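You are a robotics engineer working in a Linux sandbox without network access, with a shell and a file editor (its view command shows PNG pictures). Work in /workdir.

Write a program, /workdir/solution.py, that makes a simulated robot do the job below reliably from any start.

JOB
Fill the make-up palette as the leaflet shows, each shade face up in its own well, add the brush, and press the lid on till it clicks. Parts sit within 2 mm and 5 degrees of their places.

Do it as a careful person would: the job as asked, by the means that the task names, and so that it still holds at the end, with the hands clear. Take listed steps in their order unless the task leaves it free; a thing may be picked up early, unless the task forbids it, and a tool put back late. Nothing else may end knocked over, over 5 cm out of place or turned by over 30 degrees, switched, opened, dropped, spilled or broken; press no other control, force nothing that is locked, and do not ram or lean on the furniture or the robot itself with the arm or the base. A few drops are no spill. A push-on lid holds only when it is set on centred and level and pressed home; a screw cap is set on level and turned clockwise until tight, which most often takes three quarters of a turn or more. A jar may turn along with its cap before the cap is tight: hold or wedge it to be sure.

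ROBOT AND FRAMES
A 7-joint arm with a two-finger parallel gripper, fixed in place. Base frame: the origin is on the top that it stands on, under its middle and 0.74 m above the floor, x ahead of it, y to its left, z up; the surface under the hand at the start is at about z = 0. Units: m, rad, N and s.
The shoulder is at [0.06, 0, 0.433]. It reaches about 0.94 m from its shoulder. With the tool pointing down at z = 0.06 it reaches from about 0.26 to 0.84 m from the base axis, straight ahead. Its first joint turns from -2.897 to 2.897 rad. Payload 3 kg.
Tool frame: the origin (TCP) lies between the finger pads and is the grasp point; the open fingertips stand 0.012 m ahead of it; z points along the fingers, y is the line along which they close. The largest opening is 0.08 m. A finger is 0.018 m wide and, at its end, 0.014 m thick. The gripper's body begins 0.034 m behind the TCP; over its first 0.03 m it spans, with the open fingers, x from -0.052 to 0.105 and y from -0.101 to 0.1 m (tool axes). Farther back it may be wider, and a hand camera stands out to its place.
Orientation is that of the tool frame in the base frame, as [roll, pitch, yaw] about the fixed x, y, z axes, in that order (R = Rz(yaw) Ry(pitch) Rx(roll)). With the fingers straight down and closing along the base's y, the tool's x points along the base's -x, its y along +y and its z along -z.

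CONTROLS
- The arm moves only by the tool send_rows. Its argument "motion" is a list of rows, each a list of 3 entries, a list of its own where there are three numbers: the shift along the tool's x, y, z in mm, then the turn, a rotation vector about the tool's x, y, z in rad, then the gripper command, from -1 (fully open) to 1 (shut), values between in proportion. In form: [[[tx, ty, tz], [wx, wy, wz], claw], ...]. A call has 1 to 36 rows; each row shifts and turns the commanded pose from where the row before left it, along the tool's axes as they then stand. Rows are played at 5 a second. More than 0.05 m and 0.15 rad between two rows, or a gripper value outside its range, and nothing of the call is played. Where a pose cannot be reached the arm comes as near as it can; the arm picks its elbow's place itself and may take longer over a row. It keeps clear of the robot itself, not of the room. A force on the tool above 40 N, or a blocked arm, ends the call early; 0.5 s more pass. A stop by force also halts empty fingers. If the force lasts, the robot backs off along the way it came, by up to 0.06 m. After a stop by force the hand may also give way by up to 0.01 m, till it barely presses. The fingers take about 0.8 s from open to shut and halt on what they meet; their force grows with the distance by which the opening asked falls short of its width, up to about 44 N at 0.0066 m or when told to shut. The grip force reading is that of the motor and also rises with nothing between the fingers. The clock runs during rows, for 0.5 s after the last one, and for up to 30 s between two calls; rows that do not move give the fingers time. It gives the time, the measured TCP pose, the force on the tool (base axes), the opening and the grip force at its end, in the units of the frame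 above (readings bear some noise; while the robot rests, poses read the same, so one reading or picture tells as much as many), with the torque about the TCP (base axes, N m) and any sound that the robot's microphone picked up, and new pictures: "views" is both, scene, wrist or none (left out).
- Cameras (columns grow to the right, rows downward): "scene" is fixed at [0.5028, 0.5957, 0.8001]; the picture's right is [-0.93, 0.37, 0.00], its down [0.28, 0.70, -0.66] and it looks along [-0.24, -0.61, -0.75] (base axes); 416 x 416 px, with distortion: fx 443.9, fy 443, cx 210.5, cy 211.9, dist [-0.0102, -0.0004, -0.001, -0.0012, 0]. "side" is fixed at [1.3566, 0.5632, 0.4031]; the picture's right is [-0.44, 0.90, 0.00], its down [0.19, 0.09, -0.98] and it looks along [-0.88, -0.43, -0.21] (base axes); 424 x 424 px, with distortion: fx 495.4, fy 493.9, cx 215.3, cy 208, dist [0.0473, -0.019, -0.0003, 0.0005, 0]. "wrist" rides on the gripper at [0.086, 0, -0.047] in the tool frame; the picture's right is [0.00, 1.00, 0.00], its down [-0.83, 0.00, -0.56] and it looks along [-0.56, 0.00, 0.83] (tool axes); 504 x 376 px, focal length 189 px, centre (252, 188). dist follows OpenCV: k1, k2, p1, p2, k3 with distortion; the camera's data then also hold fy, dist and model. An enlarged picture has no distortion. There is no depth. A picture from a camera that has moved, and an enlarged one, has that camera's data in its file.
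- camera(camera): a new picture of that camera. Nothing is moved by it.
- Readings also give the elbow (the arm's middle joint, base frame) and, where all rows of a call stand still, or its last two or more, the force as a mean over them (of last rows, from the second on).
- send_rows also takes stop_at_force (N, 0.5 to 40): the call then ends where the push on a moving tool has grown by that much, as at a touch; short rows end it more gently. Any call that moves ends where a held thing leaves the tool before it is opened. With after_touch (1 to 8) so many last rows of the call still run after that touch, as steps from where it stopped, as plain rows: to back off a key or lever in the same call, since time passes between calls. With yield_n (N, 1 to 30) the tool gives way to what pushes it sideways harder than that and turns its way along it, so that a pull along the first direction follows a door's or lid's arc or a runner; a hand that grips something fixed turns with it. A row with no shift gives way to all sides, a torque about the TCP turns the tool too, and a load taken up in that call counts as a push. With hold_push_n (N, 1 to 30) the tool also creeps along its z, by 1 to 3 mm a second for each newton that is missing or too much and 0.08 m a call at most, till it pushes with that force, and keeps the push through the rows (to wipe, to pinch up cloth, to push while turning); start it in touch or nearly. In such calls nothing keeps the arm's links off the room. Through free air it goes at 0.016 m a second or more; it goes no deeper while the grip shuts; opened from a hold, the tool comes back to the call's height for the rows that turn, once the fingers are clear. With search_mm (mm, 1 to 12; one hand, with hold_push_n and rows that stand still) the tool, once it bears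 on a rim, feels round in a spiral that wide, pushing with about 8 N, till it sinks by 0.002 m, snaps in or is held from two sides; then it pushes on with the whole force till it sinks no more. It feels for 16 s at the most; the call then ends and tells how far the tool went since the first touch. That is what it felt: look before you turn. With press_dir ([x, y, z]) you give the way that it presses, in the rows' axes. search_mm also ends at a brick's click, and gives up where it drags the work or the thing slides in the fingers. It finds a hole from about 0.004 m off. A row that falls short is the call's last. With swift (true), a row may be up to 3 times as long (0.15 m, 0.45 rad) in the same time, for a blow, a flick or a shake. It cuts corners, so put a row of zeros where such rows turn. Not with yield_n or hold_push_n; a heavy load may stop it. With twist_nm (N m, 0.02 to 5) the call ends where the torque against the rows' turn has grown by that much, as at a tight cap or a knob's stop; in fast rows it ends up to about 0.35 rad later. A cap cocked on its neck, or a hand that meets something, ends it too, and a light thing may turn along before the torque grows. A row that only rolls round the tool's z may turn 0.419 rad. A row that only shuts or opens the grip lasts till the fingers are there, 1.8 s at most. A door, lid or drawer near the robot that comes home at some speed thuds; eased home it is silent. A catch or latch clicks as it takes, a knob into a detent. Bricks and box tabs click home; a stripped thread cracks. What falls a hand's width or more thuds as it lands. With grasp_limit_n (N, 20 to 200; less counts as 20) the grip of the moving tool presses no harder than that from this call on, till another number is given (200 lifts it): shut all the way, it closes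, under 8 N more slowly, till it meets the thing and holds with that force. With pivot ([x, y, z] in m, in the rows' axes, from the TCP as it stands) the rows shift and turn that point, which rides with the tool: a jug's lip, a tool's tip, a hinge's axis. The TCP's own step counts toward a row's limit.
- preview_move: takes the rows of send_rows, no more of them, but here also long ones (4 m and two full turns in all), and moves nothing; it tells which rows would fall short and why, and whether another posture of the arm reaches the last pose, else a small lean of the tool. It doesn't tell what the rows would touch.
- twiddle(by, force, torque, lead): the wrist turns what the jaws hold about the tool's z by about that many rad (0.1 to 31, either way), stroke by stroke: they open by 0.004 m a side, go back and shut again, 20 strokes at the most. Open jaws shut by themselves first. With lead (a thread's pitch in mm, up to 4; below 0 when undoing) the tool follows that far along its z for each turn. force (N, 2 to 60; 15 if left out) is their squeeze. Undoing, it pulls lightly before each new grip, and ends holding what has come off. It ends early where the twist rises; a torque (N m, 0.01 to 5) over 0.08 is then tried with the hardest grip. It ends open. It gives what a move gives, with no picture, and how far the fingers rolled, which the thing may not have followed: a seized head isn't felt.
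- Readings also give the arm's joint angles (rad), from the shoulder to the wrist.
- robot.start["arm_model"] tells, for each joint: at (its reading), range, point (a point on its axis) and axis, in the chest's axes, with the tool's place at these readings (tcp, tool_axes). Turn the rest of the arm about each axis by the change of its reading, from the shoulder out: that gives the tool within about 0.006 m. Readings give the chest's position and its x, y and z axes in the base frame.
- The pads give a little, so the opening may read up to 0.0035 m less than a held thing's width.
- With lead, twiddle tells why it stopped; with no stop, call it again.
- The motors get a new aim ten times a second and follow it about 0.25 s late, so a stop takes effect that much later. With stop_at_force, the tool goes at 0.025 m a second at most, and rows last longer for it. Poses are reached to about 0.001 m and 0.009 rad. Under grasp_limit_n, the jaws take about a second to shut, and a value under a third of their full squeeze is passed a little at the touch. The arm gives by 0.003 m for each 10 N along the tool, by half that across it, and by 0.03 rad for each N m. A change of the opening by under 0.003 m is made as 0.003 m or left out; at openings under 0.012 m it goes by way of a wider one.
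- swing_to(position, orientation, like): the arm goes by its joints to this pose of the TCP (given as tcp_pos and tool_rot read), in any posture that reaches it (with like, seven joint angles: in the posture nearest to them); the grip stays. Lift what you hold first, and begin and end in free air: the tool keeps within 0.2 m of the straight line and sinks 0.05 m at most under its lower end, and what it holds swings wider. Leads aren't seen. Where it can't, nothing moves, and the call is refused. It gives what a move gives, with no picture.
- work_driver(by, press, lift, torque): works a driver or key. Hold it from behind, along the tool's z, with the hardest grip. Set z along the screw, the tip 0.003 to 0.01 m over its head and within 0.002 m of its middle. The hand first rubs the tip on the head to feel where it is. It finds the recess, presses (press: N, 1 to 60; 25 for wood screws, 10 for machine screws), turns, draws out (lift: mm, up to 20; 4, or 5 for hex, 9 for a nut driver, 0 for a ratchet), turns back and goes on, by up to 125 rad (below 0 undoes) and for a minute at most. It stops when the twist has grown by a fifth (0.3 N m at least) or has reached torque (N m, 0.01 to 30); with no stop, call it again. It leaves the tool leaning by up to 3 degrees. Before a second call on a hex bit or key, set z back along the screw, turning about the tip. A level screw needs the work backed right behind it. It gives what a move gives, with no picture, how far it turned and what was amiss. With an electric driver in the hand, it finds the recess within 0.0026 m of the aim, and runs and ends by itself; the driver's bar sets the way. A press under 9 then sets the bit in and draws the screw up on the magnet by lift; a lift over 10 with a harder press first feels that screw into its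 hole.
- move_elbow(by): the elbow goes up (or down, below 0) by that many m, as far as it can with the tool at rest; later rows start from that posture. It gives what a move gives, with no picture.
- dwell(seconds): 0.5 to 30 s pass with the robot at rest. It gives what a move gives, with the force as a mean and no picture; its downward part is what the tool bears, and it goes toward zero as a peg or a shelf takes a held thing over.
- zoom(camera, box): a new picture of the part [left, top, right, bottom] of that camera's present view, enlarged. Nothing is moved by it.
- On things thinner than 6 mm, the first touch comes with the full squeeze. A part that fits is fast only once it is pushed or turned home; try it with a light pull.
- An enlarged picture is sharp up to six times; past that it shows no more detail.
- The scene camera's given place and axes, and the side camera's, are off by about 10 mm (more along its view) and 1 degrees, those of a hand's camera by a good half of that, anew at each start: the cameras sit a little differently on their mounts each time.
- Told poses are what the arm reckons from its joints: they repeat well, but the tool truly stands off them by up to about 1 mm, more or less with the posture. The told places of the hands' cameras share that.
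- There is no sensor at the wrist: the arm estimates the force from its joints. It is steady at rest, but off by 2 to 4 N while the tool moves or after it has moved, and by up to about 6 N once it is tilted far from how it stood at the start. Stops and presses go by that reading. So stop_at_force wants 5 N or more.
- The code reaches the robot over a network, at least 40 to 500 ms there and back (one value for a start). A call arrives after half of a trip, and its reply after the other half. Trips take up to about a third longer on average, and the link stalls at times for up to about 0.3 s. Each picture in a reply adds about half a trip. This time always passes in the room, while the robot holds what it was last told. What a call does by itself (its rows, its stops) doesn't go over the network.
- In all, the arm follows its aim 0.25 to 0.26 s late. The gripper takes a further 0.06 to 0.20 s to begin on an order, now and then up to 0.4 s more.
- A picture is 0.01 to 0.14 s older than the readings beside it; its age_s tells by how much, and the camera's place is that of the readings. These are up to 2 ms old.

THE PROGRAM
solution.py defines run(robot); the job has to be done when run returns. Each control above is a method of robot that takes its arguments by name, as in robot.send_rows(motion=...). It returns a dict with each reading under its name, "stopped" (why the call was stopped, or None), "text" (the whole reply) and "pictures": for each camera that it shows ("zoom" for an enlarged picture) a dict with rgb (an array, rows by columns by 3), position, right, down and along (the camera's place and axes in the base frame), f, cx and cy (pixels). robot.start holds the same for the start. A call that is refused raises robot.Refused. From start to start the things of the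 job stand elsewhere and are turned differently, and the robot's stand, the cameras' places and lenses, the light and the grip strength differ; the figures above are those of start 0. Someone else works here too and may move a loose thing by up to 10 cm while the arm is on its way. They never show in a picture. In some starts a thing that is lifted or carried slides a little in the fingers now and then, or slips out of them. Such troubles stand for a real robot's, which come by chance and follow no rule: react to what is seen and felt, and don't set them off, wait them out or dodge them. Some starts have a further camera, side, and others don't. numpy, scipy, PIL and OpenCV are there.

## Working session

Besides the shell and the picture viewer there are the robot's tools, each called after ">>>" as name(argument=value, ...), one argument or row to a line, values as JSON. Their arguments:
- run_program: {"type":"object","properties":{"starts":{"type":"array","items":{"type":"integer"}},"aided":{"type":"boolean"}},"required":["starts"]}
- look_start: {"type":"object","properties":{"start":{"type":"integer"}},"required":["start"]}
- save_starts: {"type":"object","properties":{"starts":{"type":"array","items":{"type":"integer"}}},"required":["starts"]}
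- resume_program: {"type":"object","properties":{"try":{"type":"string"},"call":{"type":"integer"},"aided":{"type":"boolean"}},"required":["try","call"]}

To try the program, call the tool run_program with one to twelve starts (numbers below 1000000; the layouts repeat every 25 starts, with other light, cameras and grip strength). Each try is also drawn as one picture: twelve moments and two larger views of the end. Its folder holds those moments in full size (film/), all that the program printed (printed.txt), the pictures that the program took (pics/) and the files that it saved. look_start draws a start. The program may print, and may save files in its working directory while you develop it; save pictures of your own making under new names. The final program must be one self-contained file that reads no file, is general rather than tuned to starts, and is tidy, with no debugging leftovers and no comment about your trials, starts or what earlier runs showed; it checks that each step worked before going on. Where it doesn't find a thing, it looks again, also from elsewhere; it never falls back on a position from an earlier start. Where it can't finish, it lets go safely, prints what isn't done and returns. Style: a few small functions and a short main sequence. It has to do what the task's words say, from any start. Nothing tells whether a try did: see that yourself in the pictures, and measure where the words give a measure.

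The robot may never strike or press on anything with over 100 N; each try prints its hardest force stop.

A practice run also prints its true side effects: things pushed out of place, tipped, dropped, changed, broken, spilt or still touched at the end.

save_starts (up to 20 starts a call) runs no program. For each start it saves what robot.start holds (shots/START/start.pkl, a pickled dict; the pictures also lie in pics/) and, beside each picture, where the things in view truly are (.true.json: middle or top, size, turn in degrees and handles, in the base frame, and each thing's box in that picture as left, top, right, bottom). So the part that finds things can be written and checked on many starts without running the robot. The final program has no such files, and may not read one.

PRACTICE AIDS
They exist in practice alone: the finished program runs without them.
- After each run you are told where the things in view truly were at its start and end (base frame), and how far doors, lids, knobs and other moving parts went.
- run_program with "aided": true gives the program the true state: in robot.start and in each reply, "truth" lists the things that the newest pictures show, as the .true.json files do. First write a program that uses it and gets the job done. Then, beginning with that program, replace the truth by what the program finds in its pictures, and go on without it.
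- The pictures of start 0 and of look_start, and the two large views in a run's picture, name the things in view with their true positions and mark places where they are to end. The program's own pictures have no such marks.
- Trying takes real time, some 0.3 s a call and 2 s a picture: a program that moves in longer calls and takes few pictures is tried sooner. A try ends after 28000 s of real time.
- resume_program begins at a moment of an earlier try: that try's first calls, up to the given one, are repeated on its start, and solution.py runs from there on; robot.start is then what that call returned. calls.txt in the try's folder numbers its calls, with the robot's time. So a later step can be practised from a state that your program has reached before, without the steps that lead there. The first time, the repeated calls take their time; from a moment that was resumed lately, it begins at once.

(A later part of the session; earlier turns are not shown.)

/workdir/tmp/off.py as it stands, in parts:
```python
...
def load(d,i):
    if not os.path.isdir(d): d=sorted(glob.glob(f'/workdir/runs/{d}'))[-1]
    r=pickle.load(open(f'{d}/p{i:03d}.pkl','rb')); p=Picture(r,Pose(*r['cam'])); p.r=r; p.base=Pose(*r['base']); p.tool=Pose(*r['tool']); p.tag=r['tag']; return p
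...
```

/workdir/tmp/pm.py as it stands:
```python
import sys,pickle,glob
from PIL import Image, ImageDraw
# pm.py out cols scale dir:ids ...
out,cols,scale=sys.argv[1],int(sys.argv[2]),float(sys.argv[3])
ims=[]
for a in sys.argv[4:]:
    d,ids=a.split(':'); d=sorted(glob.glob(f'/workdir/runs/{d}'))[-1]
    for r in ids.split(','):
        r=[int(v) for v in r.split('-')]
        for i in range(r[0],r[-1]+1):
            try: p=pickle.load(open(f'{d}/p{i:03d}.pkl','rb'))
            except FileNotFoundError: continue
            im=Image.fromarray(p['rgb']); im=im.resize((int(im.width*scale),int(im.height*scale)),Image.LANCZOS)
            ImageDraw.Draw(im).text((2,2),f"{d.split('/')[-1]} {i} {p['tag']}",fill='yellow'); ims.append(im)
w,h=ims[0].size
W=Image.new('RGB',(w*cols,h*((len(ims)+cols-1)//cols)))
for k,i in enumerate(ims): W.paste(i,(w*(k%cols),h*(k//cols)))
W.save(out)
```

>>> run_program(
  starts=[7,3,6,10,11,12,13,14],
)

```text
start 7: the program ran to its end; ended at 650 s after 393 calls; force stops 0; side effects: none; picture: runs/022_start7/film.png
truly, at the start (base frame, m): white eyeshadow pan middle [0.498, 0.139, 0.024], turned -109.0 degrees; gold eyeshadow pan middle [0.25, -0.305, 0.024], turned 170.0 degrees; orange eyeshadow pan middle [0.347, 0.073, 0.024], turned 86.0 degrees; pink eyeshadow pan middle [0.51, 0.041, 0.024], turned -21.0 degrees; purple eyeshadow pan middle [0.327, 0.148, 0.015], turned -59.0 degrees; brown eyeshadow pan middle [0.443, 0.231, 0.015], turned 135.0 degrees; teal eyeshadow pan middle [0.382, 0.002, 0.024], turned -141.0 degrees; blue eyeshadow pan middle [0.199, 0.05, 0.006], turned -31.0 degrees; black eyeshadow pan middle [0.617, 0.056, 0.014], turned 119.0 degrees; berry blusher pan middle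 [0.015, -0.255, 0.023], turned -137.0 degrees; peach blusher pan middle [0.071, -0.199, 0.023], turned -134.0 degrees; small eyeshadow brush middle [0.39, -0.154, 0.024], turned -142.0 degrees; clear palette lid middle [0.124, -0.404, 0.036], turned -138.0 degrees; palette leaflet middle [0.55, -0.299, 0.133], turned -135.0 degrees; palette work board middle [0.287, -0.146, 0.013], turned -135.0 degrees; empty palette case middle [0.259, -0.117, 0.025], turned -135.0 degrees
truly, at the end (base frame, m): white eyeshadow pan middle [0.351, -0.088, 0.033], turned -146.0 degrees; gold eyeshadow pan middle [0.319, -0.119, 0.033], turned -167.0 degrees; orange eyeshadow pan middle [0.289, -0.15, 0.033], turned 45.0 degrees; pink eyeshadow pan middle [0.32, -0.057, 0.033], turned -71.0 degrees; purple eyeshadow pan middle [0.289, -0.089, 0.033], turned 176.0 degrees; brown eyeshadow pan middle [0.257, -0.119, 0.033], turned -72.0 degrees; teal eyeshadow pan middle [0.288, -0.026, 0.033], turned 169.0 degrees; blue eyeshadow pan middle [0.258, -0.057, 0.033], turned -46.0 degrees; black eyeshadow pan middle [0.227, -0.089, 0.033], turned -128.0 degrees; berry blusher pan middle [0.244, -0.179, 0.032], turned -45.0 degrees; peach blusher pan middle [0.198, -0.133, 0.032], turned -45.0 degrees; small eyeshadow brush middle [0.193, -0.187, 0.033], turned -45.0 degrees; clear palette lid middle [0.26, -0.117, 0.044], turned -135.0 degrees; empty palette case middle [0.26, -0.117, 0.025], turned -135.0 degrees; palette work board middle [0.287, -0.146, 0.013], turned -135.0 degrees; palette leaflet middle [0.55, -0.299, 0.133], turned -135.0 degrees
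purple: it did not go into its place
The palette is filled and its lid has clicked on.

start 3: the program ran to its end; ended at 622 s after 404 calls; force stops 1, the hardest at 40 N; side effects: none; picture: runs/022_start3/film.png
truly, at the start (base frame, m): white eyeshadow pan middle [0.35, 0.104, 0.024], turned 141.0 degrees; gold eyeshadow pan middle [0.506, -0.114, 0.024], turned -66.0 degrees; orange eyeshadow pan middle [0.228, 0.102, 0.006], turned -166.0 degrees; pink eyeshadow pan middle [0.61, 0.078, 0.024], turned -46.0 degrees; purple eyeshadow pan middle [0.488, 0.233, 0.024], turned -159.0 degrees; brown eyeshadow pan middle [0.546, 0.17, 0.024], turned 20.0 degrees; teal eyeshadow pan middle [0.351, 0.192, 0.006], turned 112.0 degrees; blue eyeshadow pan middle [0.428, 0.211, 0.024], turned -128.0 degrees; black eyeshadow pan middle [0.579, -0.042, 0.024], turned -89.0 degrees; berry blusher pan middle [0.05, -0.22, 0.023], turned -137.0 degrees; peach blusher pan middle [0.107, -0.163, 0.023], turned -134.0 degrees; small eyeshadow brush middle [0.433, 0.043, 0.024], turned 41.0 degrees; clear palette lid middle [0.214, -0.346, 0.036], turned -135.0 degrees; empty palette case middle [0.294, -0.082, 0.025], turned -135.0 degrees; purple pyjama shorts middle [0.69, 0.351, 0.034], its own corners (two of the hem, then the upper outer ends) [[0.665, 0.39, 0.001], [0.58, 0.293, 0.001], [0.654, 0.219, 0.006], [0.777, 0.306, 0.002]], the middle of its top edge [0.651, 0.283, 0.001], 18% lying open; palette work board middle [0.322, -0.11, 0.013], turned -135.0 degrees
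truly, at the end (base frame, m): white eyeshadow pan middle [0.386, -0.053, 0.033], turned 111.0 degrees; gold eyeshadow pan middle [0.356, -0.084, 0.033], turned -44.0 degrees; orange eyeshadow pan middle [0.324, -0.115, 0.033], turned 36.0 degrees; pink eyeshadow pan middle [0.354, -0.022, 0.033], turned -92.0 degrees; purple eyeshadow pan middle [0.323, -0.053, 0.033], turned 132.0 degrees; brown eyeshadow pan middle [0.293, -0.084, 0.033], turned -40.0 degrees; teal eyeshadow pan middle [0.324, 0.01, 0.033], turned 75.0 degrees; blue eyeshadow pan middle [0.292, -0.021, 0.033], turned 148.0 degrees; black eyeshadow pan middle [0.261, -0.053, 0.033], turned -180.0 degrees; berry blusher pan middle [0.279, -0.143, 0.032], turned -45.0 degrees; peach blusher pan middle [0.233, -0.097, 0.032], turned -134.0 degrees; small eyeshadow brush middle [0.226, -0.15, 0.033], turned -45.0 degrees; clear palette lid middle [0.295, -0.082, 0.044], turned -135.0 degrees; empty palette case middle [0.295, -0.082, 0.025], turned -135.0 degrees; palette work board middle [0.322, -0.11, 0.013], turned -135.0 degrees; palette leaflet middle [0.53, -0.309, 0.133], turned -136.0 degrees
brush: the fingers did not close on it as they should
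The palette is filled and its lid has clicked on.

start 6: the program ran to its end; ended at 711 s after 418 calls; force stops 0; side effects: none; picture: runs/022_start6/film.png
truly, at the start (base frame, m): white eyeshadow pan middle [0.347, 0.22, 0.006], turned 131.0 degrees; gold eyeshadow pan middle [0.447, -0.046, 0.024], turned 53.0 degrees; orange eyeshadow pan middle [0.231, 0.033, 0.024], turned 6.0 degrees; pink eyeshadow pan middle [0.508, -0.01, 0.024], turned 76.0 degrees; purple eyeshadow pan middle [0.27, 0.116, 0.006], turned -78.0 degrees; brown eyeshadow pan middle [0.372, 0.067, 0.024], turned -172.0 degrees; teal eyeshadow pan middle [0.435, 0.209, 0.024], turned 30.0 degrees; blue eyeshadow pan middle [0.32, 0.159, 0.006], turned -38.0 degrees; black eyeshadow pan middle [0.6, -0.01, 0.024], turned -86.0 degrees; berry blusher pan middle [0.015, -0.255, 0.023], turned -137.0 degrees; peach blusher pan middle [0.071, -0.199, 0.023], turned -134.0 degrees; small eyeshadow brush middle [0.448, -0.206, 0.024], turned 33.0 degrees; clear palette lid middle [0.179, -0.381, 0.036], turned -135.0 degrees; palette leaflet middle [0.47, -0.375, 0.133], turned -135.0 degrees; palette work board middle [0.287, -0.146, 0.013], turned -135.0 degrees; empty palette case middle [0.259, -0.117, 0.025], turned -135.0 degrees
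truly, at the end (base frame, m): white eyeshadow pan middle [0.351, -0.088, 0.033], turned 78.0 degrees; gold eyeshadow pan middle [0.32, -0.119, 0.033], turned 44.0 degrees; orange eyeshadow pan middle [0.289, -0.15, 0.033], turned 58.0 degrees; pink eyeshadow pan middle [0.32, -0.057, 0.033], turned 44.0 degrees; purple eyeshadow pan middle [0.289, -0.088, 0.033], turned -55.0 degrees; brown eyeshadow pan middle [0.258, -0.119, 0.033], turned 111.0 degrees; teal eyeshadow pan middle [0.289, -0.026, 0.033], turned -54.0 degrees; blue eyeshadow pan middle [0.258, -0.057, 0.033], turned 173.0 degrees; black eyeshadow pan middle [0.227, -0.088, 0.033], turned -140.0 degrees; berry blusher pan middle [0.245, -0.179, 0.032], turned -45.0 degrees; peach blusher pan middle [0.198, -0.133, 0.032], turned -45.0 degrees; small eyeshadow brush middle [0.192, -0.185, 0.033], turned -45.0 degrees; clear palette lid middle [0.26, -0.117, 0.044], turned -135.0 degrees; empty palette case middle [0.26, -0.117, 0.025], turned -135.0 degrees; palette work board middle [0.287, -0.146, 0.013], turned -135.0 degrees; palette leaflet middle [0.47, -0.375, 0.133], turned -135.0 degrees
pink: the fingers did not close on it as they should
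blue: it did not go into its place
brush: the fingers did not close on it as they should
The palette is filled and its lid has clicked on.

start 10: the program ran to its end; ended at 1143 s after 575 calls; force stops 0; side effects: none; picture: runs/022_start10/film.png
truly, at the start (base frame, m): white eyeshadow pan middle [0.501, 0.123, 0.024], turned -46.0 degrees; gold eyeshadow pan middle [0.551, -0.056, 0.024], turned 112.0 degrees; orange eyeshadow pan middle [0.314, 0.157, 0.006], turned -172.0 degrees; pink eyeshadow pan middle [0.636, 0.122, 0.024], turned -3.0 degrees; purple eyeshadow pan middle [0.547, 0.174, 0.024], turned 57.0 degrees; brown eyeshadow pan middle [0.373, 0.198, 0.014], turned -50.0 degrees; teal eyeshadow pan middle [0.416, 0.108, 0.024], turned -38.0 degrees; blue eyeshadow pan middle [0.288, 0.073, 0.024], turned 128.0 degrees; black eyeshadow pan middle [0.633, 0.035, 0.024], turned 23.0 degrees; berry blusher pan middle [0.086, -0.185, 0.023], turned -137.0 degrees; peach blusher pan middle [0.238, 0.032, 0.023], turned 45.0 degrees; small eyeshadow brush middle [0.491, -0.099, 0.024], turned 95.0 degrees; clear palette lid middle [0.25, -0.31, 0.036], turned -135.0 degrees; empty palette case middle [0.33, -0.047, 0.025], turned -135.0 degrees; palette work board middle [0.358, -0.075, 0.013], turned -135.0 degrees
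truly, at the end (base frame, m): white eyeshadow pan middle [0.421, -0.017, 0.033], turned -57.0 degrees; gold eyeshadow pan middle [0.39, -0.049, 0.033], turned 107.0 degrees; orange eyeshadow pan middle [0.359, -0.08, 0.033], turned 101.0 degrees; pink eyeshadow pan middle [0.39, 0.013, 0.033], turned 25.0 degrees; purple eyeshadow pan middle [0.359, -0.018, 0.033], turned 1.0 degrees; brown eyeshadow pan middle [0.328, -0.049, 0.033], turned 180.0 degrees; teal eyeshadow pan middle [0.358, 0.043, 0.033], turned -18.0 degrees; blue eyeshadow pan middle [0.327, 0.014, 0.033], turned 115.0 degrees; black eyeshadow pan middle [0.296, -0.018, 0.033], turned -32.0 degrees; berry blusher pan middle [0.314, -0.11, 0.032], turned -45.0 degrees; peach blusher pan middle [0.267, -0.063, 0.032], turned 135.0 degrees; small eyeshadow brush middle [0.264, -0.119, 0.034], turned -44.0 degrees; clear palette lid middle [0.33, -0.047, 0.044], turned -135.0 degrees; empty palette case middle [0.33, -0.047, 0.025], turned -135.0 degrees; palette work board middle [0.358, -0.075, 0.013], turned -135.0 degrees; palette leaflet middle [0.598, -0.249, 0.133], turned -135.0 degrees
brush: it did not go into its place
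brush: it did not go into its place
brush: it did not go into its place
brush: it did not go into its place
brush: it did not go into its place
brush: it did not go into its place
brush: it did not go into its place
brush: it did not go into its place
brush: it did not go into its place
The palette is filled and its lid has clicked on.

start 11: the program ran to its end; ended at 865 s after 534 calls; force stops 0; side effects: none; picture: runs/022_start11/film.png
truly, at the start (base frame, m): white eyeshadow pan middle [0.25, 0.776, 0.014], turned -59.0 degrees; gold eyeshadow pan middle [0.369, 0.581, 0.024], turned 149.0 degrees; orange eyeshadow pan middle [0.138, 0.491, 0.024], turned -86.0 degrees; pink eyeshadow pan middle [0.447, 0.662, 0.024], turned 4.0 degrees; purple eyeshadow pan middle [0.099, 0.742, 0.005], turned 0.0 degrees; brown eyeshadow pan middle [0.086, 0.534, 0.006], turned 40.0 degrees; teal eyeshadow pan middle [0.14, 0.573, 0.024], turned -105.0 degrees; blue eyeshadow pan middle [0.226, 0.64, 0.024], turned 95.0 degrees; black eyeshadow pan middle [0.385, 0.689, 0.024], turned -117.0 degrees; berry blusher pan middle [0.269, 0.052, 0.023], turned -161.0 degrees; peach blusher pan middle [0.191, 0.21, 0.023], turned -89.0 degrees; small eyeshadow brush middle [0.424, 0.477, 0.024], turned 159.0 degrees; clear palette lid middle [0.396, 0.157, 0.036], turned -90.0 degrees; empty palette case middle [0.266, 0.4, 0.025], turned -90.0 degrees
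truly, at the end (base frame, m): white eyeshadow pan middle [0.31, 0.484, 0.033], turned -41.0 degrees; gold eyeshadow pan middle [0.31, 0.44, 0.033], turned 150.0 degrees; orange eyeshadow pan middle [0.31, 0.396, 0.033], turned -113.0 degrees; pink eyeshadow pan middle [0.266, 0.484, 0.033], turned 5.0 degrees; purple eyeshadow pan middle [0.266, 0.44, 0.033], turned -7.0 degrees; brown eyeshadow pan middle [0.266, 0.396, 0.033], turned 17.0 degrees; teal eyeshadow pan middle [0.222, 0.484, 0.033], turned -102.0 degrees; blue eyeshadow pan middle [0.222, 0.44, 0.033], turned 103.0 degrees; black eyeshadow pan middle [0.222, 0.396, 0.033], turned -104.0 degrees; berry blusher pan middle [0.299, 0.344, 0.032], turned -90.0 degrees; peach blusher pan middle [0.233, 0.344, 0.032], turned 180.0 degrees; small eyeshadow brush middle [0.268, 0.302, 0.034], turned 0.0 degrees; clear palette lid middle [0.266, 0.399, 0.044], turned -90.0 degrees; empty palette case middle [0.266, 0.399, 0.025], turned -90.0 degrees; palette work board middle [0.306, 0.4, 0.013], turned -90.0 degrees; palette leaflet middle [0.597, 0.497, 0.133], turned -91.0 degrees
lid: it did not go into its place
The palette is filled and its lid has clicked on.

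start 12: the program ran to its end; ended at 3083 s after 585 calls; force stops 0; side effects: none; picture: runs/022_start12/film.png
truly, at the start (base frame, m): white eyeshadow pan middle [0.179, 0.776, 0.014], turned -169.0 degrees; gold eyeshadow pan middle [0.309, 0.583, 0.024], turned -178.0 degrees; orange eyeshadow pan middle [0.186, 0.697, 0.024], turned -61.0 degrees; pink eyeshadow pan middle [0.302, 0.716, 0.024], turned -173.0 degrees; purple eyeshadow pan middle [0.252, 0.731, 0.024], turned 5.0 degrees; brown eyeshadow pan middle [0.092, 0.659, 0.006], turned 81.0 degrees; teal eyeshadow pan middle [0.176, 0.623, 0.024], turned -1.0 degrees; blue eyeshadow pan middle [0.101, 0.501, 0.006], turned -19.0 degrees; black eyeshadow pan middle [0.432, 0.644, 0.024], turned -39.0 degrees; berry blusher pan middle [0.13, 0.44, 0.021], turned -113.0 degrees; peach blusher pan middle [0.246, 0.026, 0.018], turned 0.0 degrees; small eyeshadow brush middle [0.444, 0.448, 0.024], turned -112.0 degrees; clear palette lid middle [0.396, 0.157, 0.036], turned -90.0 degrees; empty palette case middle [0.266, 0.4, 0.025], turned -90.0 degrees; palette work board middle [0.306, 0.4, 0.013], turned -90.0 degrees
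truly, at the end (base frame, m): white eyeshadow pan middle [0.31, 0.485, 0.033], turned -53.0 degrees; gold eyeshadow pan middle [0.31, 0.441, 0.033], turned -175.0 degrees; orange eyeshadow pan middle [0.186, 0.697, 0.024], turned -61.0 degrees; pink eyeshadow pan middle [0.302, 0.716, 0.024], turned -173.0 degrees; purple eyeshadow pan middle [0.252, 0.731, 0.024], turned 5.0 degrees; brown eyeshadow pan middle [0.092, 0.659, 0.006], turned 81.0 degrees; teal eyeshadow pan middle [0.176, 0.623, 0.024], turned -1.0 degrees; blue eyeshadow pan middle [0.101, 0.501, 0.006], turned -19.0 degrees; black eyeshadow pan middle [0.432, 0.644, 0.024], turned -39.0 degrees; berry blusher pan middle [0.13, 0.44, 0.021], turned -113.0 degrees; peach blusher pan middle [0.246, 0.026, 0.018], turned 0.0 degrees; small eyeshadow brush middle [0.444, 0.448, 0.024], turned -112.0 degrees; clear palette lid middle [0.396, 0.157, 0.036], turned -90.0 degrees; empty palette case middle [0.266, 0.4, 0.025], turned -90.0 degrees; palette work board middle [0.306, 0.4, 0.013], turned -90.0 degrees; palette leaflet middle [0.591, 0.4, 0.133], turned -90.0 degrees
gold: it is out of reach
gold: it is out of reach
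gold: it is out of reach
orange: it is out of reach
orange: it is out of reach
orange: it is out of reach
orange: it is out of reach
orange: it is out of reach
orange: it is out of reach
orange: it is out of reach
orange: it is out of reach
orange: it is out of reach
orange: it is out of reach
orange: it is out of reach
orange: it is out of reach
orange: it is out of reach
orange: it is out of reach
orange: it is out of reach
orange: it is out of reach
Stopped, because the orange could not be placed.
Not done: orange, pink, purple, brown, teal, blue, black, berry, peach, brush, lid.

start 13: the program ran to its end; ended at 629 s after 408 calls; force stops 0; side effects: none; picture: runs/022_start13/film.png
truly, at the start (base frame, m): white eyeshadow pan middle [0.477, 0.144, 0.024], turned -166.0 degrees; gold eyeshadow pan middle [0.549, 0.016, 0.024], turned -149.0 degrees; orange eyeshadow pan middle [0.513, 0.345, 0.006], turned 159.0 degrees; pink eyeshadow pan middle [0.702, 0.157, 0.024], turned 166.0 degrees; purple eyeshadow pan middle [0.404, 0.259, 0.006], turned -9.0 degrees; brown eyeshadow pan middle [0.476, 0.304, 0.015], turned 43.0 degrees; teal eyeshadow pan middle [0.501, 0.211, 0.024], turned -60.0 degrees; blue eyeshadow pan middle [0.561, 0.248, 0.024], turned 96.0 degrees; black eyeshadow pan middle [0.596, 0.09, 0.024], turned 15.0 degrees; berry blusher pan middle [0.267, 0.064, 0.023], turned -50.0 degrees; peach blusher pan middle [0.178, -0.093, 0.023], turned -134.0 degrees; small eyeshadow brush middle [0.564, -0.09, 0.024], turned -121.0 degrees; clear palette lid middle [0.285, -0.275, 0.036], turned -135.0 degrees; empty palette case middle [0.365, -0.011, 0.025], turned -135.0 degrees; palette work board middle [0.393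, -0.039, 0.013], turned -135.0 degrees; palette leaflet middle [0.595, -0.241, 0.133], turned -135.0 degrees
truly, at the end (base frame, m): white eyeshadow pan middle [0.456, 0.017, 0.033], turned 179.0 degrees; gold eyeshadow pan middle [0.425, -0.015, 0.033], turned -155.0 degrees; orange eyeshadow pan middle [0.393, -0.045, 0.033], turned 89.0 degrees; pink eyeshadow pan middle [0.425, 0.048, 0.033], turned -167.0 degrees; purple eyeshadow pan middle [0.394, 0.017, 0.033], turned -26.0 degrees; brown eyeshadow pan middle [0.363, -0.015, 0.033], turned -22.0 degrees; teal eyeshadow pan middle [0.394, 0.079, 0.033], turned -43.0 degrees; blue eyeshadow pan middle [0.362, 0.048, 0.033], turned 113.0 degrees; black eyeshadow pan middle [0.332, 0.017, 0.033], turned 47.0 degrees; berry blusher pan middle [0.348, -0.074, 0.032], turned -135.0 degrees; peach blusher pan middle [0.302, -0.027, 0.032], turned -46.0 degrees; small eyeshadow brush middle [0.296, -0.081, 0.033], turned -45.0 degrees; clear palette lid middle [0.365, -0.012, 0.044], turned -135.0 degrees; empty palette case middle [0.365, -0.012, 0.025], turned -135.0 degrees; palette work board middle [0.393, -0.039, 0.013], turned -135.0 degrees; palette leaflet middle [0.595, -0.241, 0.133], turned -135.0 degrees
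The palette is filled and its lid has clicked on.

start 14: the program ran to its end; ended at 664 s after 453 calls; force stops 0; side effects: none; picture: runs/022_start14/film.png
truly, at the start (base frame, m): white eyeshadow pan middle [0.391, -0.107, 0.005], turned 99.0 degrees; gold eyeshadow pan middle [0.473, -0.423, 0.024], turned -17.0 degrees; orange eyeshadow pan middle [0.449, -0.107, 0.006], turned -35.0 degrees; pink eyeshadow pan middle [0.54, -0.318, 0.024], turned 64.0 degrees; purple eyeshadow pan middle [0.609, -0.149, 0.024], turned -7.0 degrees; brown eyeshadow pan middle [0.526, -0.117, 0.006], turned -178.0 degrees; teal eyeshadow pan middle [0.515, -0.184, 0.024], turned -49.0 degrees; blue eyeshadow pan middle [0.497, -0.252, 0.024], turned -107.0 degrees; black eyeshadow pan middle [0.558, -0.371, 0.024], turned -62.0 degrees; berry blusher pan middle [0.03, -0.191, 0.023], turned 178.0 degrees; peach blusher pan middle [0.11, -0.191, 0.023], turned -179.0 degrees; small eyeshadow brush middle [0.352, -0.422, 0.024], turned -119.0 degrees; clear palette lid middle [0.057, -0.396, 0.036], turned 180.0 degrees; empty palette case middle [0.3, -0.266, 0.025], turned 180.0 degrees; palette work board middle [0.3, -0.306, 0.013], turned 180.0 degrees; palette leaflet middle [0.3, -0.591, 0.133], turned 180.0 degrees
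truly, at the end (base frame, m): white eyeshadow pan middle [0.385, -0.311, 0.033], turned 14.0 degrees; gold eyeshadow pan middle [0.341, -0.311, 0.033], turned -13.0 degrees; orange eyeshadow pan middle [0.298, -0.311, 0.033], turned -114.0 degrees; pink eyeshadow pan middle [0.385, -0.267, 0.033], turned 92.0 degrees; purple eyeshadow pan middle [0.341, -0.267, 0.033], turned 6.0 degrees; brown eyeshadow pan middle [0.297, -0.267, 0.033], turned 77.0 degrees; teal eyeshadow pan middle [0.385, -0.223, 0.033], turned -32.0 degrees; blue eyeshadow pan middle [0.341, -0.223, 0.033], turned -82.0 degrees; black eyeshadow pan middle [0.297, -0.223, 0.033], turned -33.0 degrees; berry blusher pan middle [0.245, -0.3, 0.032], turned -90.0 degrees; peach blusher pan middle [0.245, -0.234, 0.032], turned -91.0 degrees; small eyeshadow brush middle [0.203, -0.267, 0.033], turned -90.0 degrees; clear palette lid middle [0.3, -0.267, 0.044], turned 180.0 degrees; empty palette case middle [0.3, -0.267, 0.025], turned 180.0 degrees; palette work board middle [0.3, -0.306, 0.013], turned 180.0 degrees; palette leaflet middle [0.3, -0.591, 0.133], turned 180.0 degrees
brown: the arm was stopped on its way (stopped in row 12: the held thing left the tool; the commanded pose is now the measured one)
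black: it did not go into its place
brush: the hand met something on its way down
brush: the hand met something on its way down
The palette is filled and its lid has clicked on.
```

```bash
cd /workdir; awk '/== gold/{f=1} f' runs/022_start12/log.txt | head -30 | cut -c1-420; grep -n " q \[" runs/022_start12/log.txt | tail -12
```

```text
== gold None
  plan gold cost 0.4097 slant 0.0 hold [0.0, 0.0, 11.0] lean 0.0 open 0.044 free 4.3
      preview would fall short: row 1, 2, 3, 4 (row 1: joint 6, 7 at its end (1 is at the shoulder); short by 0.031 m and 0.052 rad; another posture of the arm reaches the last pose)
   visit [-0.1836, 0.0425, 0.0893] no
  plan gold cost 0.4134 slant 0.0 hold [0.0, 0.0, 11.0] lean 0.0 open 0.044 free 4.3
      preview would fall short: row 1, 2, 3, 4, 5, 6 (row 1: joint 6, 7 at its end (1 is at the shoulder); short by 0.018 m and 0.087 rad; another posture of the arm reaches the last pose)
   visit [-0.1836, 0.0425, 0.0893] no
  plan gold cost 0.415 slant 0.0 hold [0.0, 0.0, 11.0] lean 0.0 open 0.044 free 4.3
      preview would fall short: row 1, 2, 3, 4, 5, 6, 7 (row 1: joint 6, 7 at its end (1 is at the shoulder); short by 0.01 m and 0.052 rad; another posture of the arm reaches the last pose)
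   visit [-0.1836, 0.0425, 0.0893] no
  plan gold cost 0.4186 slant 0.0 hold [0.0, 0.0, 11.0] lean 0.0 open 0.044 free 4.3
      preview would fall short: row 1, 2, 3, 4, 5, 6, 7, 8, 9, 10 (row 1: joint 6, 7 at its end (1 is at the shoulder); short by 0.009 m and 0.087 rad; another posture of the arm reaches the last pose)
   visit [-0.1836, 0.0425, 0.0893] no
  plan gold cost 0.4202 slant 0.0 hold [0.0, 0.0, 11.0] lean 0.0 open 0.044 free 4.3
      preview would fall short: row 2, 3, 4, 5, 6, 7, 8, 9, 10, 11 (row 2: joint 6, 7 at its end (1 is at the shoulder); short by 0.012 m and 0.105 rad; another posture of the arm reaches the last pose)
   visit [-0.1836, 0.0425, 0.0893] no
  plan gold cost 0.4239 slant 0.0 hold [0.0, 0.0, 11.0] lean 0.0 open 0.044 free 4.3
      preview would fall short: row 1, 2, 3, 4, 5, 6, 7, 8, 9, 10, 11, 12, 13, 14, 15 (row 1: joint 6, 7 at its end (1 is at the shoulder); short by 0.005 m and 0.052 rad; another posture of the arm reaches the last pose)
   visit [-0.1836, 0.0425, 0.0893] no
  plan gold cost 0.4254 slant 0.0 hold [0.0, 0.0, 11.0] lean 0.0 open 0.044 free 4.3
      preview would fall short: row 2, 3, 4, 5, 6, 7, 8, 9, 10, 11, 12, 13, 14, 15, 16 (row 2: joint 5, 6, 7 at its end (1 is at the shoulder); short by 0.005 m and 0.052 rad; another posture of the arm reaches the last pose)
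   visit [-0.1836, 0.0425, 0.0893] no
  plan gold cost 0.4941 slant 0.0 hold [0.0, 0.0, 11.0] lean 0.0 open 0.044 free 4.3
      preview would fall short: row 1, 2, 3, 4, 5, 6, 7, 8, 9, 10, 11, 12, 13, 14, 15, 16, 17, 18, 19 (row 1: joint 6, 7 at its end (1 is at the shoulder); short by 0.004 m and 0.052 rad; another posture of the arm reaches the last pose)
   visit [-0.1836, 0.0425, 0.0893] no
TROUBLE gold it is out of reach
== gold None
  plan gold cost 0.5423 slant 0.0 hold [0.0, 0.0, 11.0] lean 0.0 open 0.044 free 4.3
      preview would fall short: row 3, 4, 5, 6, 7, 8, 9, 10, 11, 12, 13, 14, 15, 16, 17, 18, 19, 20 (row 3: joint 5, 6 at its end (1 is at the shoulder); short by 0.007 m and 0.122 rad; another posture of the arm reaches the last pose)
   visit [-0.1836, 0.0425, 0.0893] no
281:      q [1.66, 0.801, -0.305, 1.436, 0.082, 0.679, -2.601]
285:      q [1.381, 0.675, -0.421, 2.197, 0.255, 0.12, -2.498]
289:      q [1.623, 0.812, -0.73, 2.035, 0.909, 0.66, -0.592]
297:      q [1.754, 1.265, -0.497, 1.155, 0.763, 0.691, -0.52]
306:      q [1.002, 0.775, -0.175, 1.95, 0.651, 0.881, -2.817]
310:      q [1.339, 0.639, -0.34, 2.238, 0.621, 0.354, -2.494]
315:      q [0.962, 0.618, -0.005, 2.222, 1.707, 0.229, -2.278]
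319:      q [1.361, 0.812, -0.166, 1.969, 2.218, -0.288, -1.178]
349:      q [0.363, 0.979, 0.716, 1.791, 2.199, -0.572, -3.108]
355:      q [0.733, 1.021, 0.483, 1.552, 2.621, -0.562, -3.643]
467:      q [0.684, 1.15, 0.684, 1.375, 2.396, -0.564, -3.309]
473:      q [0.51, 0.876, 0.613, 1.93, 2.339, -0.271, -3.245]
```

```bash
cd /workdir; awk '/== brush/{f=1} f' runs/022_start10/log.txt | grep -v "visit\| q \[" | head -48 | cut -c1-200
```

```text
== brush None
  plan brush cost 0.7236 slant 10.0 hold [-7.0, 0.0, 10.0] lean 10.0 open 0.026 free 3.6831
  [pic 84] brush t 651.6 cpu 64.9
   pregrasp [-1.2831, 1.0436, 0.0] [-0.0, -0.0, 0.0027] 0.7098
   at grip [-0.3132, 0.4233, 0.1845] [0.0017, -0.0035, -0.0006] [-2.2, -3.1, 1.4]
   shut 0.0105 23.3 0.012 [-2.4, -1.3, -1.3] [-0.0494, 0.0412, 0.0282]
  [pic 85] brush t 668.0 cpu 65.0
   wells [0.3338, 0.1115, 0.358] [-0.0, 0.0, 0.0074] 0.7633
   in hand [-1.0807, 0.0012, 0.2854] [0.0066, -0.6087, 0.0012] 0.9358 [np.float64(0.86), np.float64(0.56), np.float64(0.62), np.float64(0.91)]
      hold [-7.2487, 0.0199, 9.7225] slide 0.3427
   in [-0.0622, 0.3258, -0.4805] [-1.0, -0.4, -0.1] depth -4.0898
  [pic 86] brush t 674.9 cpu 66.2
   in hand [-2.0637, 0.0061, 3.5447] [-0.027, -18.9687, -0.0073] 0.7883 [np.float64(0.69), np.float64(0.53), np.float64(0.47), np.float64(0.79)]
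      hold [-7.4754, 0.0699, 11.9684] slide 1.5109
TROUBLE brush it did not go into its place
== brush brush
  [pic 87] brush t 681.4 cpu 67.4
   wells [0.1198, 0.1604, 0.335] [-0.0, 0.0, 0.0094] 0.7965
   in hand [-0.0576, 0.2125, -1.1713] [-0.009, 18.4358, -0.0129] 0.877 [np.float64(0.6), np.float64(0.88), np.float64(0.63), np.float64(0.6)]
      hold [-8.5052, 0.2652, 10.8231] slide 0.8691
  [pic 88] brush t 685.5 cpu 68.6
   wells [0.4968, 0.3125, 0.498] [0.0, 0.0, 0.0089] 0.8367
   in hand [-0.0796, -0.2866, 0.0327] [0.018, 0.4577, 0.0033] 0.9444 [np.float64(0.86), np.float64(0.86), np.float64(0.64), np.float64(0.75)]
      hold [-8.5114, 0.0322, 10.8074] slide 0.2463
   in [0.0092, -0.1199, -0.225] [-1.2, -0.8, -0.1] depth -2.927
  [pic 89] brush t 692.5 cpu 69.8
   in hand [2.7471, -0.0503, 8.2281] [0.0139, 9.2578, 0.0001] 0.7835 [np.float64(0.7), np.float64(0.62), np.float64(0.6), np.float64(0.78)]
      hold [-5.9452, -0.0235, 19.1517] slide 7.1677
TROUBLE brush it did not go into its place
  [pic 90] brush t 696.9 cpu 71.1
   in hand [-3.4739, -0.2131, -1.2131] [0.0497, 4.4607, 0.0011] 0.6367 [np.float64(0.55), np.float64(0.6), np.float64(0.64), np.float64(0.43)]
      hold [-7.2666, -0.2072, 16.9956] slide 2.7168
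   down [0.2897, 0.6634, -0.7619] 3.0349 [-2.7, -0.2, 0.9]
   opened 0.0265 [-2.8, -0.2, 1.1]
  [pic 91] brush t 714.6 cpu 71.9
  inspect brush [-0.2808, -0.0894, 0.0262] -> [-0.2829, -0.09, 0.024] 10.0658 0.9052
  [pic 92] brush t 720.4 cpu 72.2
     2nd [-0.2822, -0.0897, 0.025] 11.855 0.8151
   shade brush [0.1424, -0.5006, -0.3198] 0.4717
FOUND brush [-0.2822, -0.0897, 0.024] 0.0001 -150.4697
== brush None
  plan brush cost 0.7136 slant 10.0 hold [-7.0, 0.0, 10.0] lean 10.0 open 0.026 free 3.6831
  [pic 93] brush t 728.1 cpu 73.4
   pregrasp [-0.25, 0.1906, -0.0] [-0.0, -0.0, 0.0017] 0.7942
   at grip [-0.04, -0.0863, 0.3348] [-0.0039, -0.0005, 0.0017] [-0.8, -0.1, -0.5]
   shut 0.0105 24.1 0.012 [-0.8, 0.0, -0.5] [-0.1002, -0.0607, 0.121]
  [pic 94] brush t 744.0 cpu 73.5
   wells [0.23, 0.4412, 0.4748] [0.0, 0.0, 0.0083] 0.8034
```

```bash
cd /workdir; sed -n 305,356p runs/022_start12/log.txt | cut -c1-230; python3 - <<'E'
import pickle
d=pickle.load(open('/workdir/shots/12/start.pkl','rb'))
for j in d['arm_model']['joints'] if 'joints' in d['arm_model'] else d['arm_model'].items(): print(j)
print({k:v for k,v in d['arm_model'].items() if k!='joints'})
E
python3 tmp/pm.py tmp/m.png 4 1 022_start10:85-89,94-96
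```

```text
   visit [-0.0105, 0.1132, 0.0675] ok
      q [1.002, 0.775, -0.175, 1.95, 0.651, 0.881, -2.817]
   down [0.096, -0.4053, -0.92] 31.4856 [-1.4, 1.0, 1.5]
   opened 0.0418 [-1.6, 0.8, 1.6]
   visit [-0.0102, 0.1083, 0.0965] ok
      q [1.339, 0.639, -0.34, 2.238, 0.621, 0.354, -2.494]
  [pic 64] white t 319.1 cpu 43.4
  inspect white [-0.0096, 0.1139, 0.0294] -> [-0.0103, 0.1181, 0.0239] 0.4693 0.8101
   shade white [-0.0334, -0.0405, -0.1643] 0.3932
   visit [0.0107, 0.1177, 0.0879] ok
      q [0.962, 0.618, -0.005, 2.222, 1.707, 0.229, -2.278]
  [pic 65] white t 322.7 cpu 43.9
     2nd [-0.0104, 0.1173, 0.0234] 178.9063 0.5756
   visit [-0.0072, 0.0965, 0.0874] ok
      q [1.361, 0.812, -0.166, 1.969, 2.218, -0.288, -1.178]
  [pic 66] white t 327.1 cpu 44.8
     3rd [-0.0102, 0.1173, 0.023] 0.6732 0.5671
   shade white [-0.027, -0.0394, -0.1653] 0.3813
   bottom? 0.5815 0.6608 0.5594
FOUND white [-0.0102, 0.1173, 0.0233] 0.0 -40.2512
== white None
  plan white cost 0.4185 slant 0.0 hold [0.0, 0.0, 11.0] lean 0.0 open 0.044 free 4.3
      preview would fall short: row 6, 7 (row 6: joint 5, 6 at its end (1 is at the shoulder); short by 0.006 m and 0.122 rad; another posture of the arm reaches the last pose)
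   visit [-0.0102, 0.1173, 0.0893] no
  plan white cost 0.4265 slant 0.0 hold [0.0, 0.0, 11.0] lean 0.0 open 0.044 free 4.3
      preview would fall short: row 19, 20, 21, 22, 23, 24, 25, 26, 27, 28, 29, 30, 31 (row 19: joint 6, 7 at its end (1 is at the shoulder); short by 0.002 m and 0.052 rad; another posture of the arm reaches the last pose)
   visit [-0.0102, 0.1173, 0.0893] no
  plan white cost 0.4639 slant 0.0 hold [-4.0, 0.0, 11.0] lean 0.0 open 0.044 free 4.3
      preview would fall short: row 4, 5 (row 4: joint 5, 6 at its end (1 is at the shoulder); short by 0.004 m and 0.087 rad; another posture of the arm reaches the last pose)
   visit [-0.0095, 0.1134, 0.0893] no
  plan white cost 0.6506 slant 0.0 hold [4.0, 0.0, 11.0] lean 0.0 open 0.037 free 4.3
      preview would fall short: row 9, 10, 11 (row 9: joint 5, 6 at its end (1 is at the shoulder); short by 0.004 m and 0.122 rad; another posture of the arm reaches the last pose)
   visit [-0.014, 0.1187, 0.0893] no
  plan white cost 0.6883 slant 0.0 hold [-4.0, 0.0, 11.0] lean 0.0 open 0.037 free 4.3
      preview would fall short: row 14, 15, 16, 17 (row 14: joint 5, 6 at its end (1 is at the shoulder); short by 0.003 m and 0.122 rad; another posture of the arm reaches the last pose)
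   visit [-0.0064, 0.1187, 0.0893] no
  plan white cost 0.7339 slant 0.0 hold [0.0, 0.0, 11.0] lean 0.0 open 0.044 free 4.3
      preview would fall short: row 11, 12, 13, 14, 15, 16, 17, 18 (row 11: joint 6, 7 at its end (1 is at the shoulder); short by 0.003 m and 0.227 rad; another posture of the arm reaches the last pose)
   visit [-0.0102, 0.1173, 0.0893] no
  plan white cost 0.7472 slant 10.0 hold [4.0, 0.0, 12.0] lean 10.0 open 0.044 free 4.4318
      preview would fall short: row 16, 17, 18, 19, 20, 21, 22, 23, 24, 25, 26, 27, 28 (row 16: joint 6, 7 at its end (1 is at the shoulder); short by 0.002 m and 0.122 rad; another posture of the arm reaches the last pose)
   visit [-0.0102, 0.125, 0.09] no
  plan white cost 0.9017 slant 10.0 hold [4.0, 0.0, 12.0] lean 10.0 open 0.037 free 4.4318
   visit [-0.0025, 0.1173, 0.09] ok
      q [0.363, 0.979, 0.716, 1.791, 2.199, -0.572, -3.108]
  [pic 67] white t 368.7 cpu 74.6
   pregrasp [0.4921, -0.893, -0.0] [-0.0, 0.0, -0.0] 0.6868
   at grip [-0.0012, 0.1273, -0.114] [-0.0016, 0.0015, 0.0002] [-0.6, -0.3, 0.4]
   shut 0.0285 27.6 0.03 [-0.5, 0.6, 0.0] [0.0523, 0.2277, 0.181]
   visit [-0.0868, 0.0434, 0.0764] ok
      q [0.733, 1.021, 0.483, 1.552, 2.621, -0.562, -3.643]
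  [pic 68] white t 377.5 cpu 74.8
('at', [1.09153, -0.30735, 0.62971, 2.75221, 0.29234, 0.65886, 1.46346])
('range', [[-2.86234, 2.86234], [-1.72788, 1.72788], [-2.86234, 2.86234], [0.10472, 3.03687], [-2.86234, 2.86234], [-0.57596, 3.12414], [-3.64774, 2.07694]])
('point', [[0.06, 0.0, 0.0], [0.06, 0.0, 0.0], [0.0159, -0.0849, 0.3012], [0.0021, -0.0061, 0.3214], [0.0101, 0.2931, 0.067], [0.0101, 0.2931, 0.067], [0.0195, 0.3809, -0.0398]])
('axis', [[0.0, 0.0, 1.0], [-0.8874, 0.4611, 0.0], [-0.1395, -0.2685, 0.9531], [-0.976, -0.1254, -0.1782], [0.0655, 0.611, -0.7889], [-0.9945, 0.1052, -0.0012], [0.0015, 0.0027, -1.0]])
('slides', [False, False, False, False, False, False, False])
('tcp', [0.0197, 0.3811, -0.1398])
('tool_axes', [[-1.0, -0.002, -0.0015], [-0.002, 1.0, 0.0027], [0.0015, 0.0027, -1.0]])
{'at': [1.09153, -0.30735, 0.62971, 2.75221, 0.29234, 0.65886, 1.46346], 'range': [[-2.86234, 2.86234], [-1.72788, 1.72788], [-2.86234, 2.86234], [0.10472, 3.03687], [-2.86234, 2.86234], [-0.57596, 3.12414], [-3.64774, 2.07694]], 'point': [[0.06, 0.0, 0.0], [0.06, 0.0, 0.0], [0.0159, -0.0849, 0.3012], [0.0021, -0.0061, 0.3214], [0.0101, 0.2931, 0.067], [0.0101, 0.2931, 0.067], [0.0195, 0.3809, -0.0398]], 'axis': [[0.0, 0.0, 1.0], [-0.8874, 0.4611, 0.0], [-0.1395, -0.2685, 0.9531], [-0.976, -0.1254, -0.1782], [0.0655, 0.611, -0.7889], [-0.9945, 0.1052, -0.0012], [0.0015, 0.0027, -1.0]], 'slides': [False, False, False, False, False, False, False], 'tcp': [0.0197, 0.3811, -0.1398], 'tool_axes': [[-1.0, -0.002, -0.0015], [-0.002, 1.0, 0.0027], [0.0015, 0.0027, -1.0]]}
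```

View /workdir/tmp/m.png

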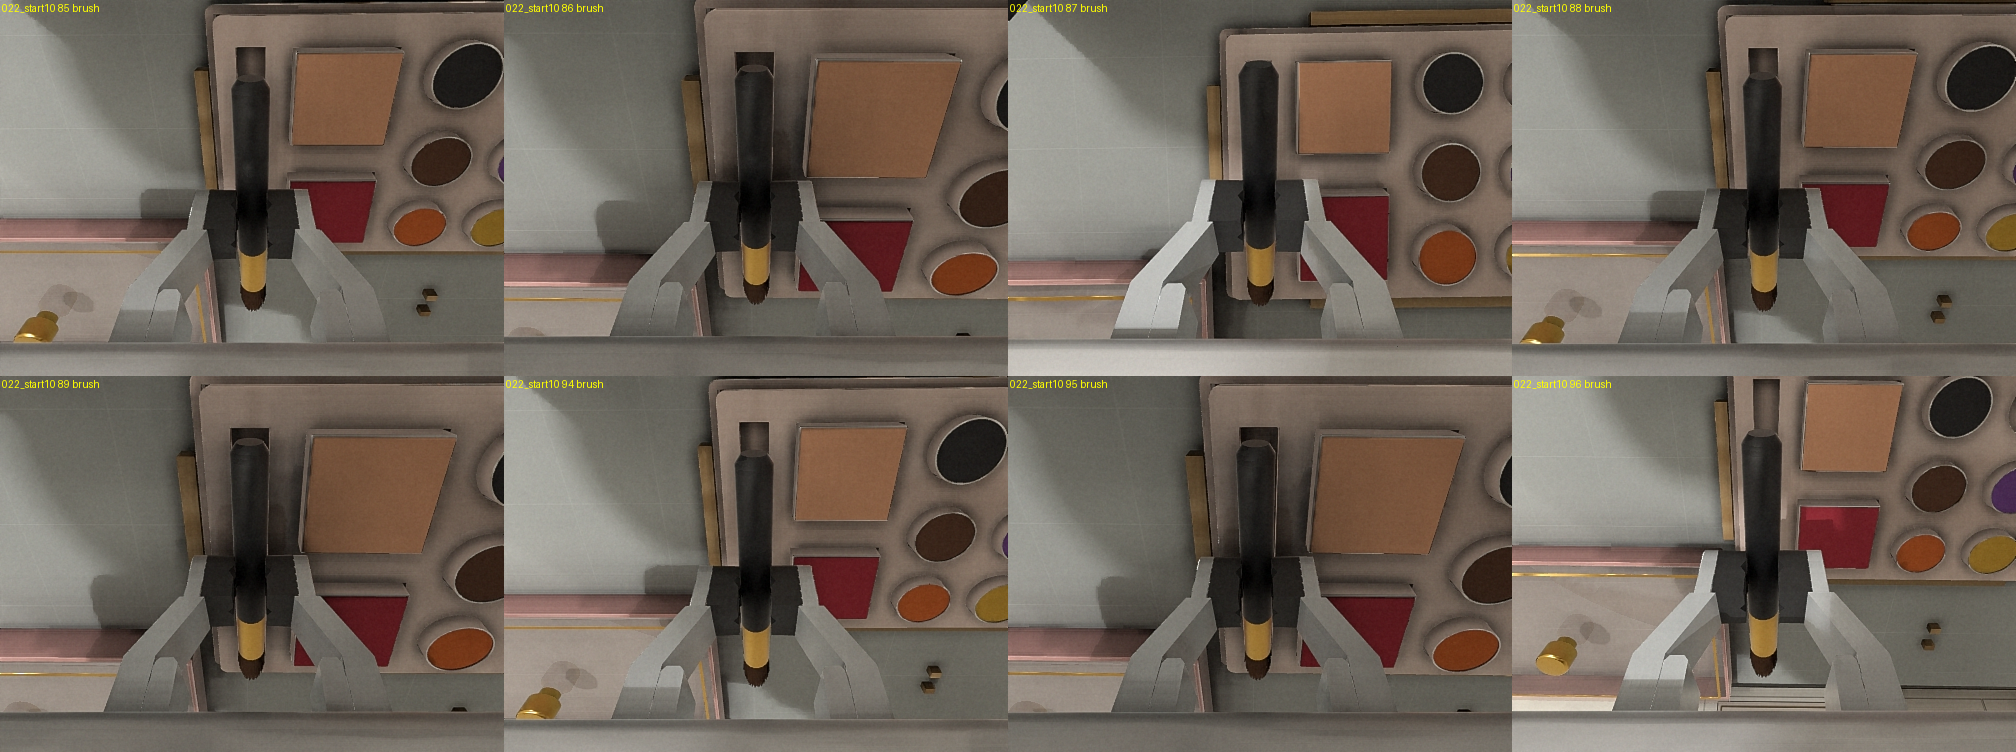

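```bash
cd /workdir; for s in 3 6 14; do echo "### $s"; grep "FOUND brush" runs/022_start$s/log.txt | head -1; awk '/== brush/{f=1} /check/{f=0} f' runs/022_start$s/log.txt | grep -v "visit\| q \[\|shade\|wells" | head -24 | cut -c1-190; done
```

```text
### 3
FOUND brush [-0.1869, 0.01, 0.024] 0.0001 176.0671
== brush None
  plan brush cost 0.7624 slant 20.0 hold [-7.0, 0.0, 10.0] lean 20.0 open 0.026 free 3.4366
  [pic 87] brush t 529.4 cpu 76.8
   pregrasp [0.3448, -1.343, -0.0] [0.0, 0.0, -0.004] 0.7311
   at grip [0.2058, -0.3542, 0.5103] [-0.0003, -0.0019, 0.0053] [0.4, -0.7, -0.3]
   shut 0.0 34.1 0.012 [-1.3, -0.8, -0.9] [0.0812, -0.2046, 0.4649]
   opened 0.0259 [-1.3, -0.9, -0.9]
  [pic 88] brush t 540.5 cpu 77.0
  inspect brush [-0.1869, 0.01, 0.024] -> [-0.2082, 0.0199, 0.0198] 11.7366 0.0
  [pic 89] brush t 545.0 cpu 77.3
     2nd [-0.215, 0.0214, 0.0234] 11.7237 0.3475
  [pic 90] brush t 547.9 cpu 77.8
 spot 0.8158 [-0.2853, 0.0268, 0.024]
  [pic 91] brush t 550.6 cpu 78.3
  inspect brush [-0.2853, 0.0268, 0.024] -> [-0.2841, 0.0264, 0.0231] 14.9592 0.8535
  [pic 92] brush t 553.5 cpu 78.7
     2nd [-0.2835, 0.0267, 0.0247] 9.994 0.7802
FOUND brush [-0.2835, 0.0267, 0.024] 0.0001 176.4398
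TROUBLE brush the fingers did not close on it as they should
== brush None
  plan brush cost 0.7631 slant 20.0 hold [-7.0, 0.0, 10.0] lean 20.0 open 0.026 free 3.4366
   untwist [-1.796, 0.459, 1.724, 2.85, -0.941, 0.571, -1.737] 557.9
        -> [0.302, -0.138, -0.164, 2.92, -0.065, 0.353, -2.339] 562.2 None
  [pic 93] brush t 566.4 cpu 80.1
### 6
FOUND brush [-0.0703, 0.1973, 0.024] 0.0001 168.1826
== brush None
  plan brush cost 4.0399 slant 0.0 hold [40.0, -0.0, 9.0] lean 0.0001 open 0.079 free 3.0
  [pic 89] brush t 581.2 cpu 86.2
   pregrasp [-0.2107, -0.7564, -0.0] [-0.0, 0.0, 0.0167] 0.688
   at grip [-0.1291, 0.1732, -0.0996] [0.0036, -0.002, -0.0012] [0.3, -1.6, 2.1]
   shut 0.001 0.1 0.012 [0.4, -1.5, 2.3] [-0.1287, 0.174, -0.2996]
   opened 0.079 [-0.6, -0.4, 1.0]
  [pic 90] brush t 594.2 cpu 86.3
  inspect brush [-0.0703, 0.1973, 0.024] -> [-0.0847, 0.175, 0.0244] 4.5104 0.8747
  [pic 91] brush t 601.5 cpu 86.8
     2nd [-0.0848, 0.1747, 0.0244] 13.8265 0.6869
FOUND brush [-0.0848, 0.1747, 0.024] 0.0001 166.6967
TROUBLE brush the fingers did not close on it as they should
== brush None
  plan brush cost 2.8142 slant 10.0 hold [-23.6354, 0.0, 13.1676] lean 10.0 open 0.026 free 1.4827
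  [pic 92] brush t 611.2 cpu 90.4
   pregrasp [-0.6465, 0.4086, -0.0] [-0.0, -0.0, 0.0074] 0.7404
   at grip [0.3131, -0.221, 0.388] [0.0019, -0.0005, 0.0016] [0.1, 0.3, 1.2]
   shut 0.0109 24.5 0.012 [-0.9, 0.2, 2.9] [0.2611, -0.1366, 0.3969]
  [pic 93] brush t 619.6 cpu 90.5
   in hand [-0.2523, -0.5765, -1.0081] [-0.0558, -0.685, 0.0098] 0.9137 [np.float64(0.83), np.float64(0.54), np.float64(0.62), np.float64(0.37)]
      hold [-23.5791, -0.5418, 12.6062] slide 0.99
   down [-0.0425, 0.3969, -0.4967] 9.3152 [0.9, 0.1, 3.2]
   opened 0.0237 [0.0, -0.4, 2.2]
### 14
FOUND brush [-0.0521, 0.1558, 0.024] 0.0001 60.8915
== brush None
  plan brush cost 1.1974 slant 0.0 hold [16.0, 0.0, 10.0] lean 0.0001 open 0.019 free 4.0
  [pic 96] brush t 579.4 cpu 81.1
   pregrasp [0.9599, -0.5335, -0.0] [0.0, 0.0, 0.0045] 0.8639
      ! stopped in row 4: the force on the tool changed by as much as was asked; the commanded pose now lies on the row's line, as far along as the tool got None []
   at grip [-0.3883, 0.3432, 2.1991] [-0.0016, -0.001, 0.0038] [1.4, -0.9, 0.1]
  [pic 97] brush t 586.0 cpu 81.3
  inspect brush [-0.0521, 0.1558, 0.024] -> [-0.0514, 0.1522, 0.0297] 4.8004 0.466
  [pic 98] brush t 590.6 cpu 81.7
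     2nd [-0.0507, 0.155, 0.024] 6.3772 0.6863
FOUND brush [-0.0507, 0.155, 0.024] 0.0001 61.4941
TROUBLE brush the hand met something on its way down
== brush None
  plan brush cost 1.0254 slant 0.0 hold [-16.0, 0.0, 10.0] lean 0.0001 open 0.026 free 4.0
  [pic 99] brush t 595.7 cpu 82.8
   pregrasp [-0.4256, 0.2872, -0.0] [-0.0, -0.0, -0.0241] 0.6568
      ! stopped in row 4: the force on the tool changed by as much as was asked; the commanded pose now lies on the row's line, as far along as the tool got None []
   at grip [-0.5199, 0.0772, 2.3013] [0.0036, 0.002, -0.0006] [0.1, -1.3, 1.9]
  [pic 100] brush t 602.0 cpu 83.0
  inspect brush [-0.0507, 0.155, 0.024] -> [-0.05, 0.1558, 0.0265] 11.7542 0.736
  [pic 101] brush t 607.7 cpu 83.4
     2nd [-0.0509, 0.1553, 0.0243] 1.8627 0.6778
FOUND brush [-0.0509, 0.1553, 0.024] 0.0001 61.275
TROUBLE brush the hand met something on its way down
```

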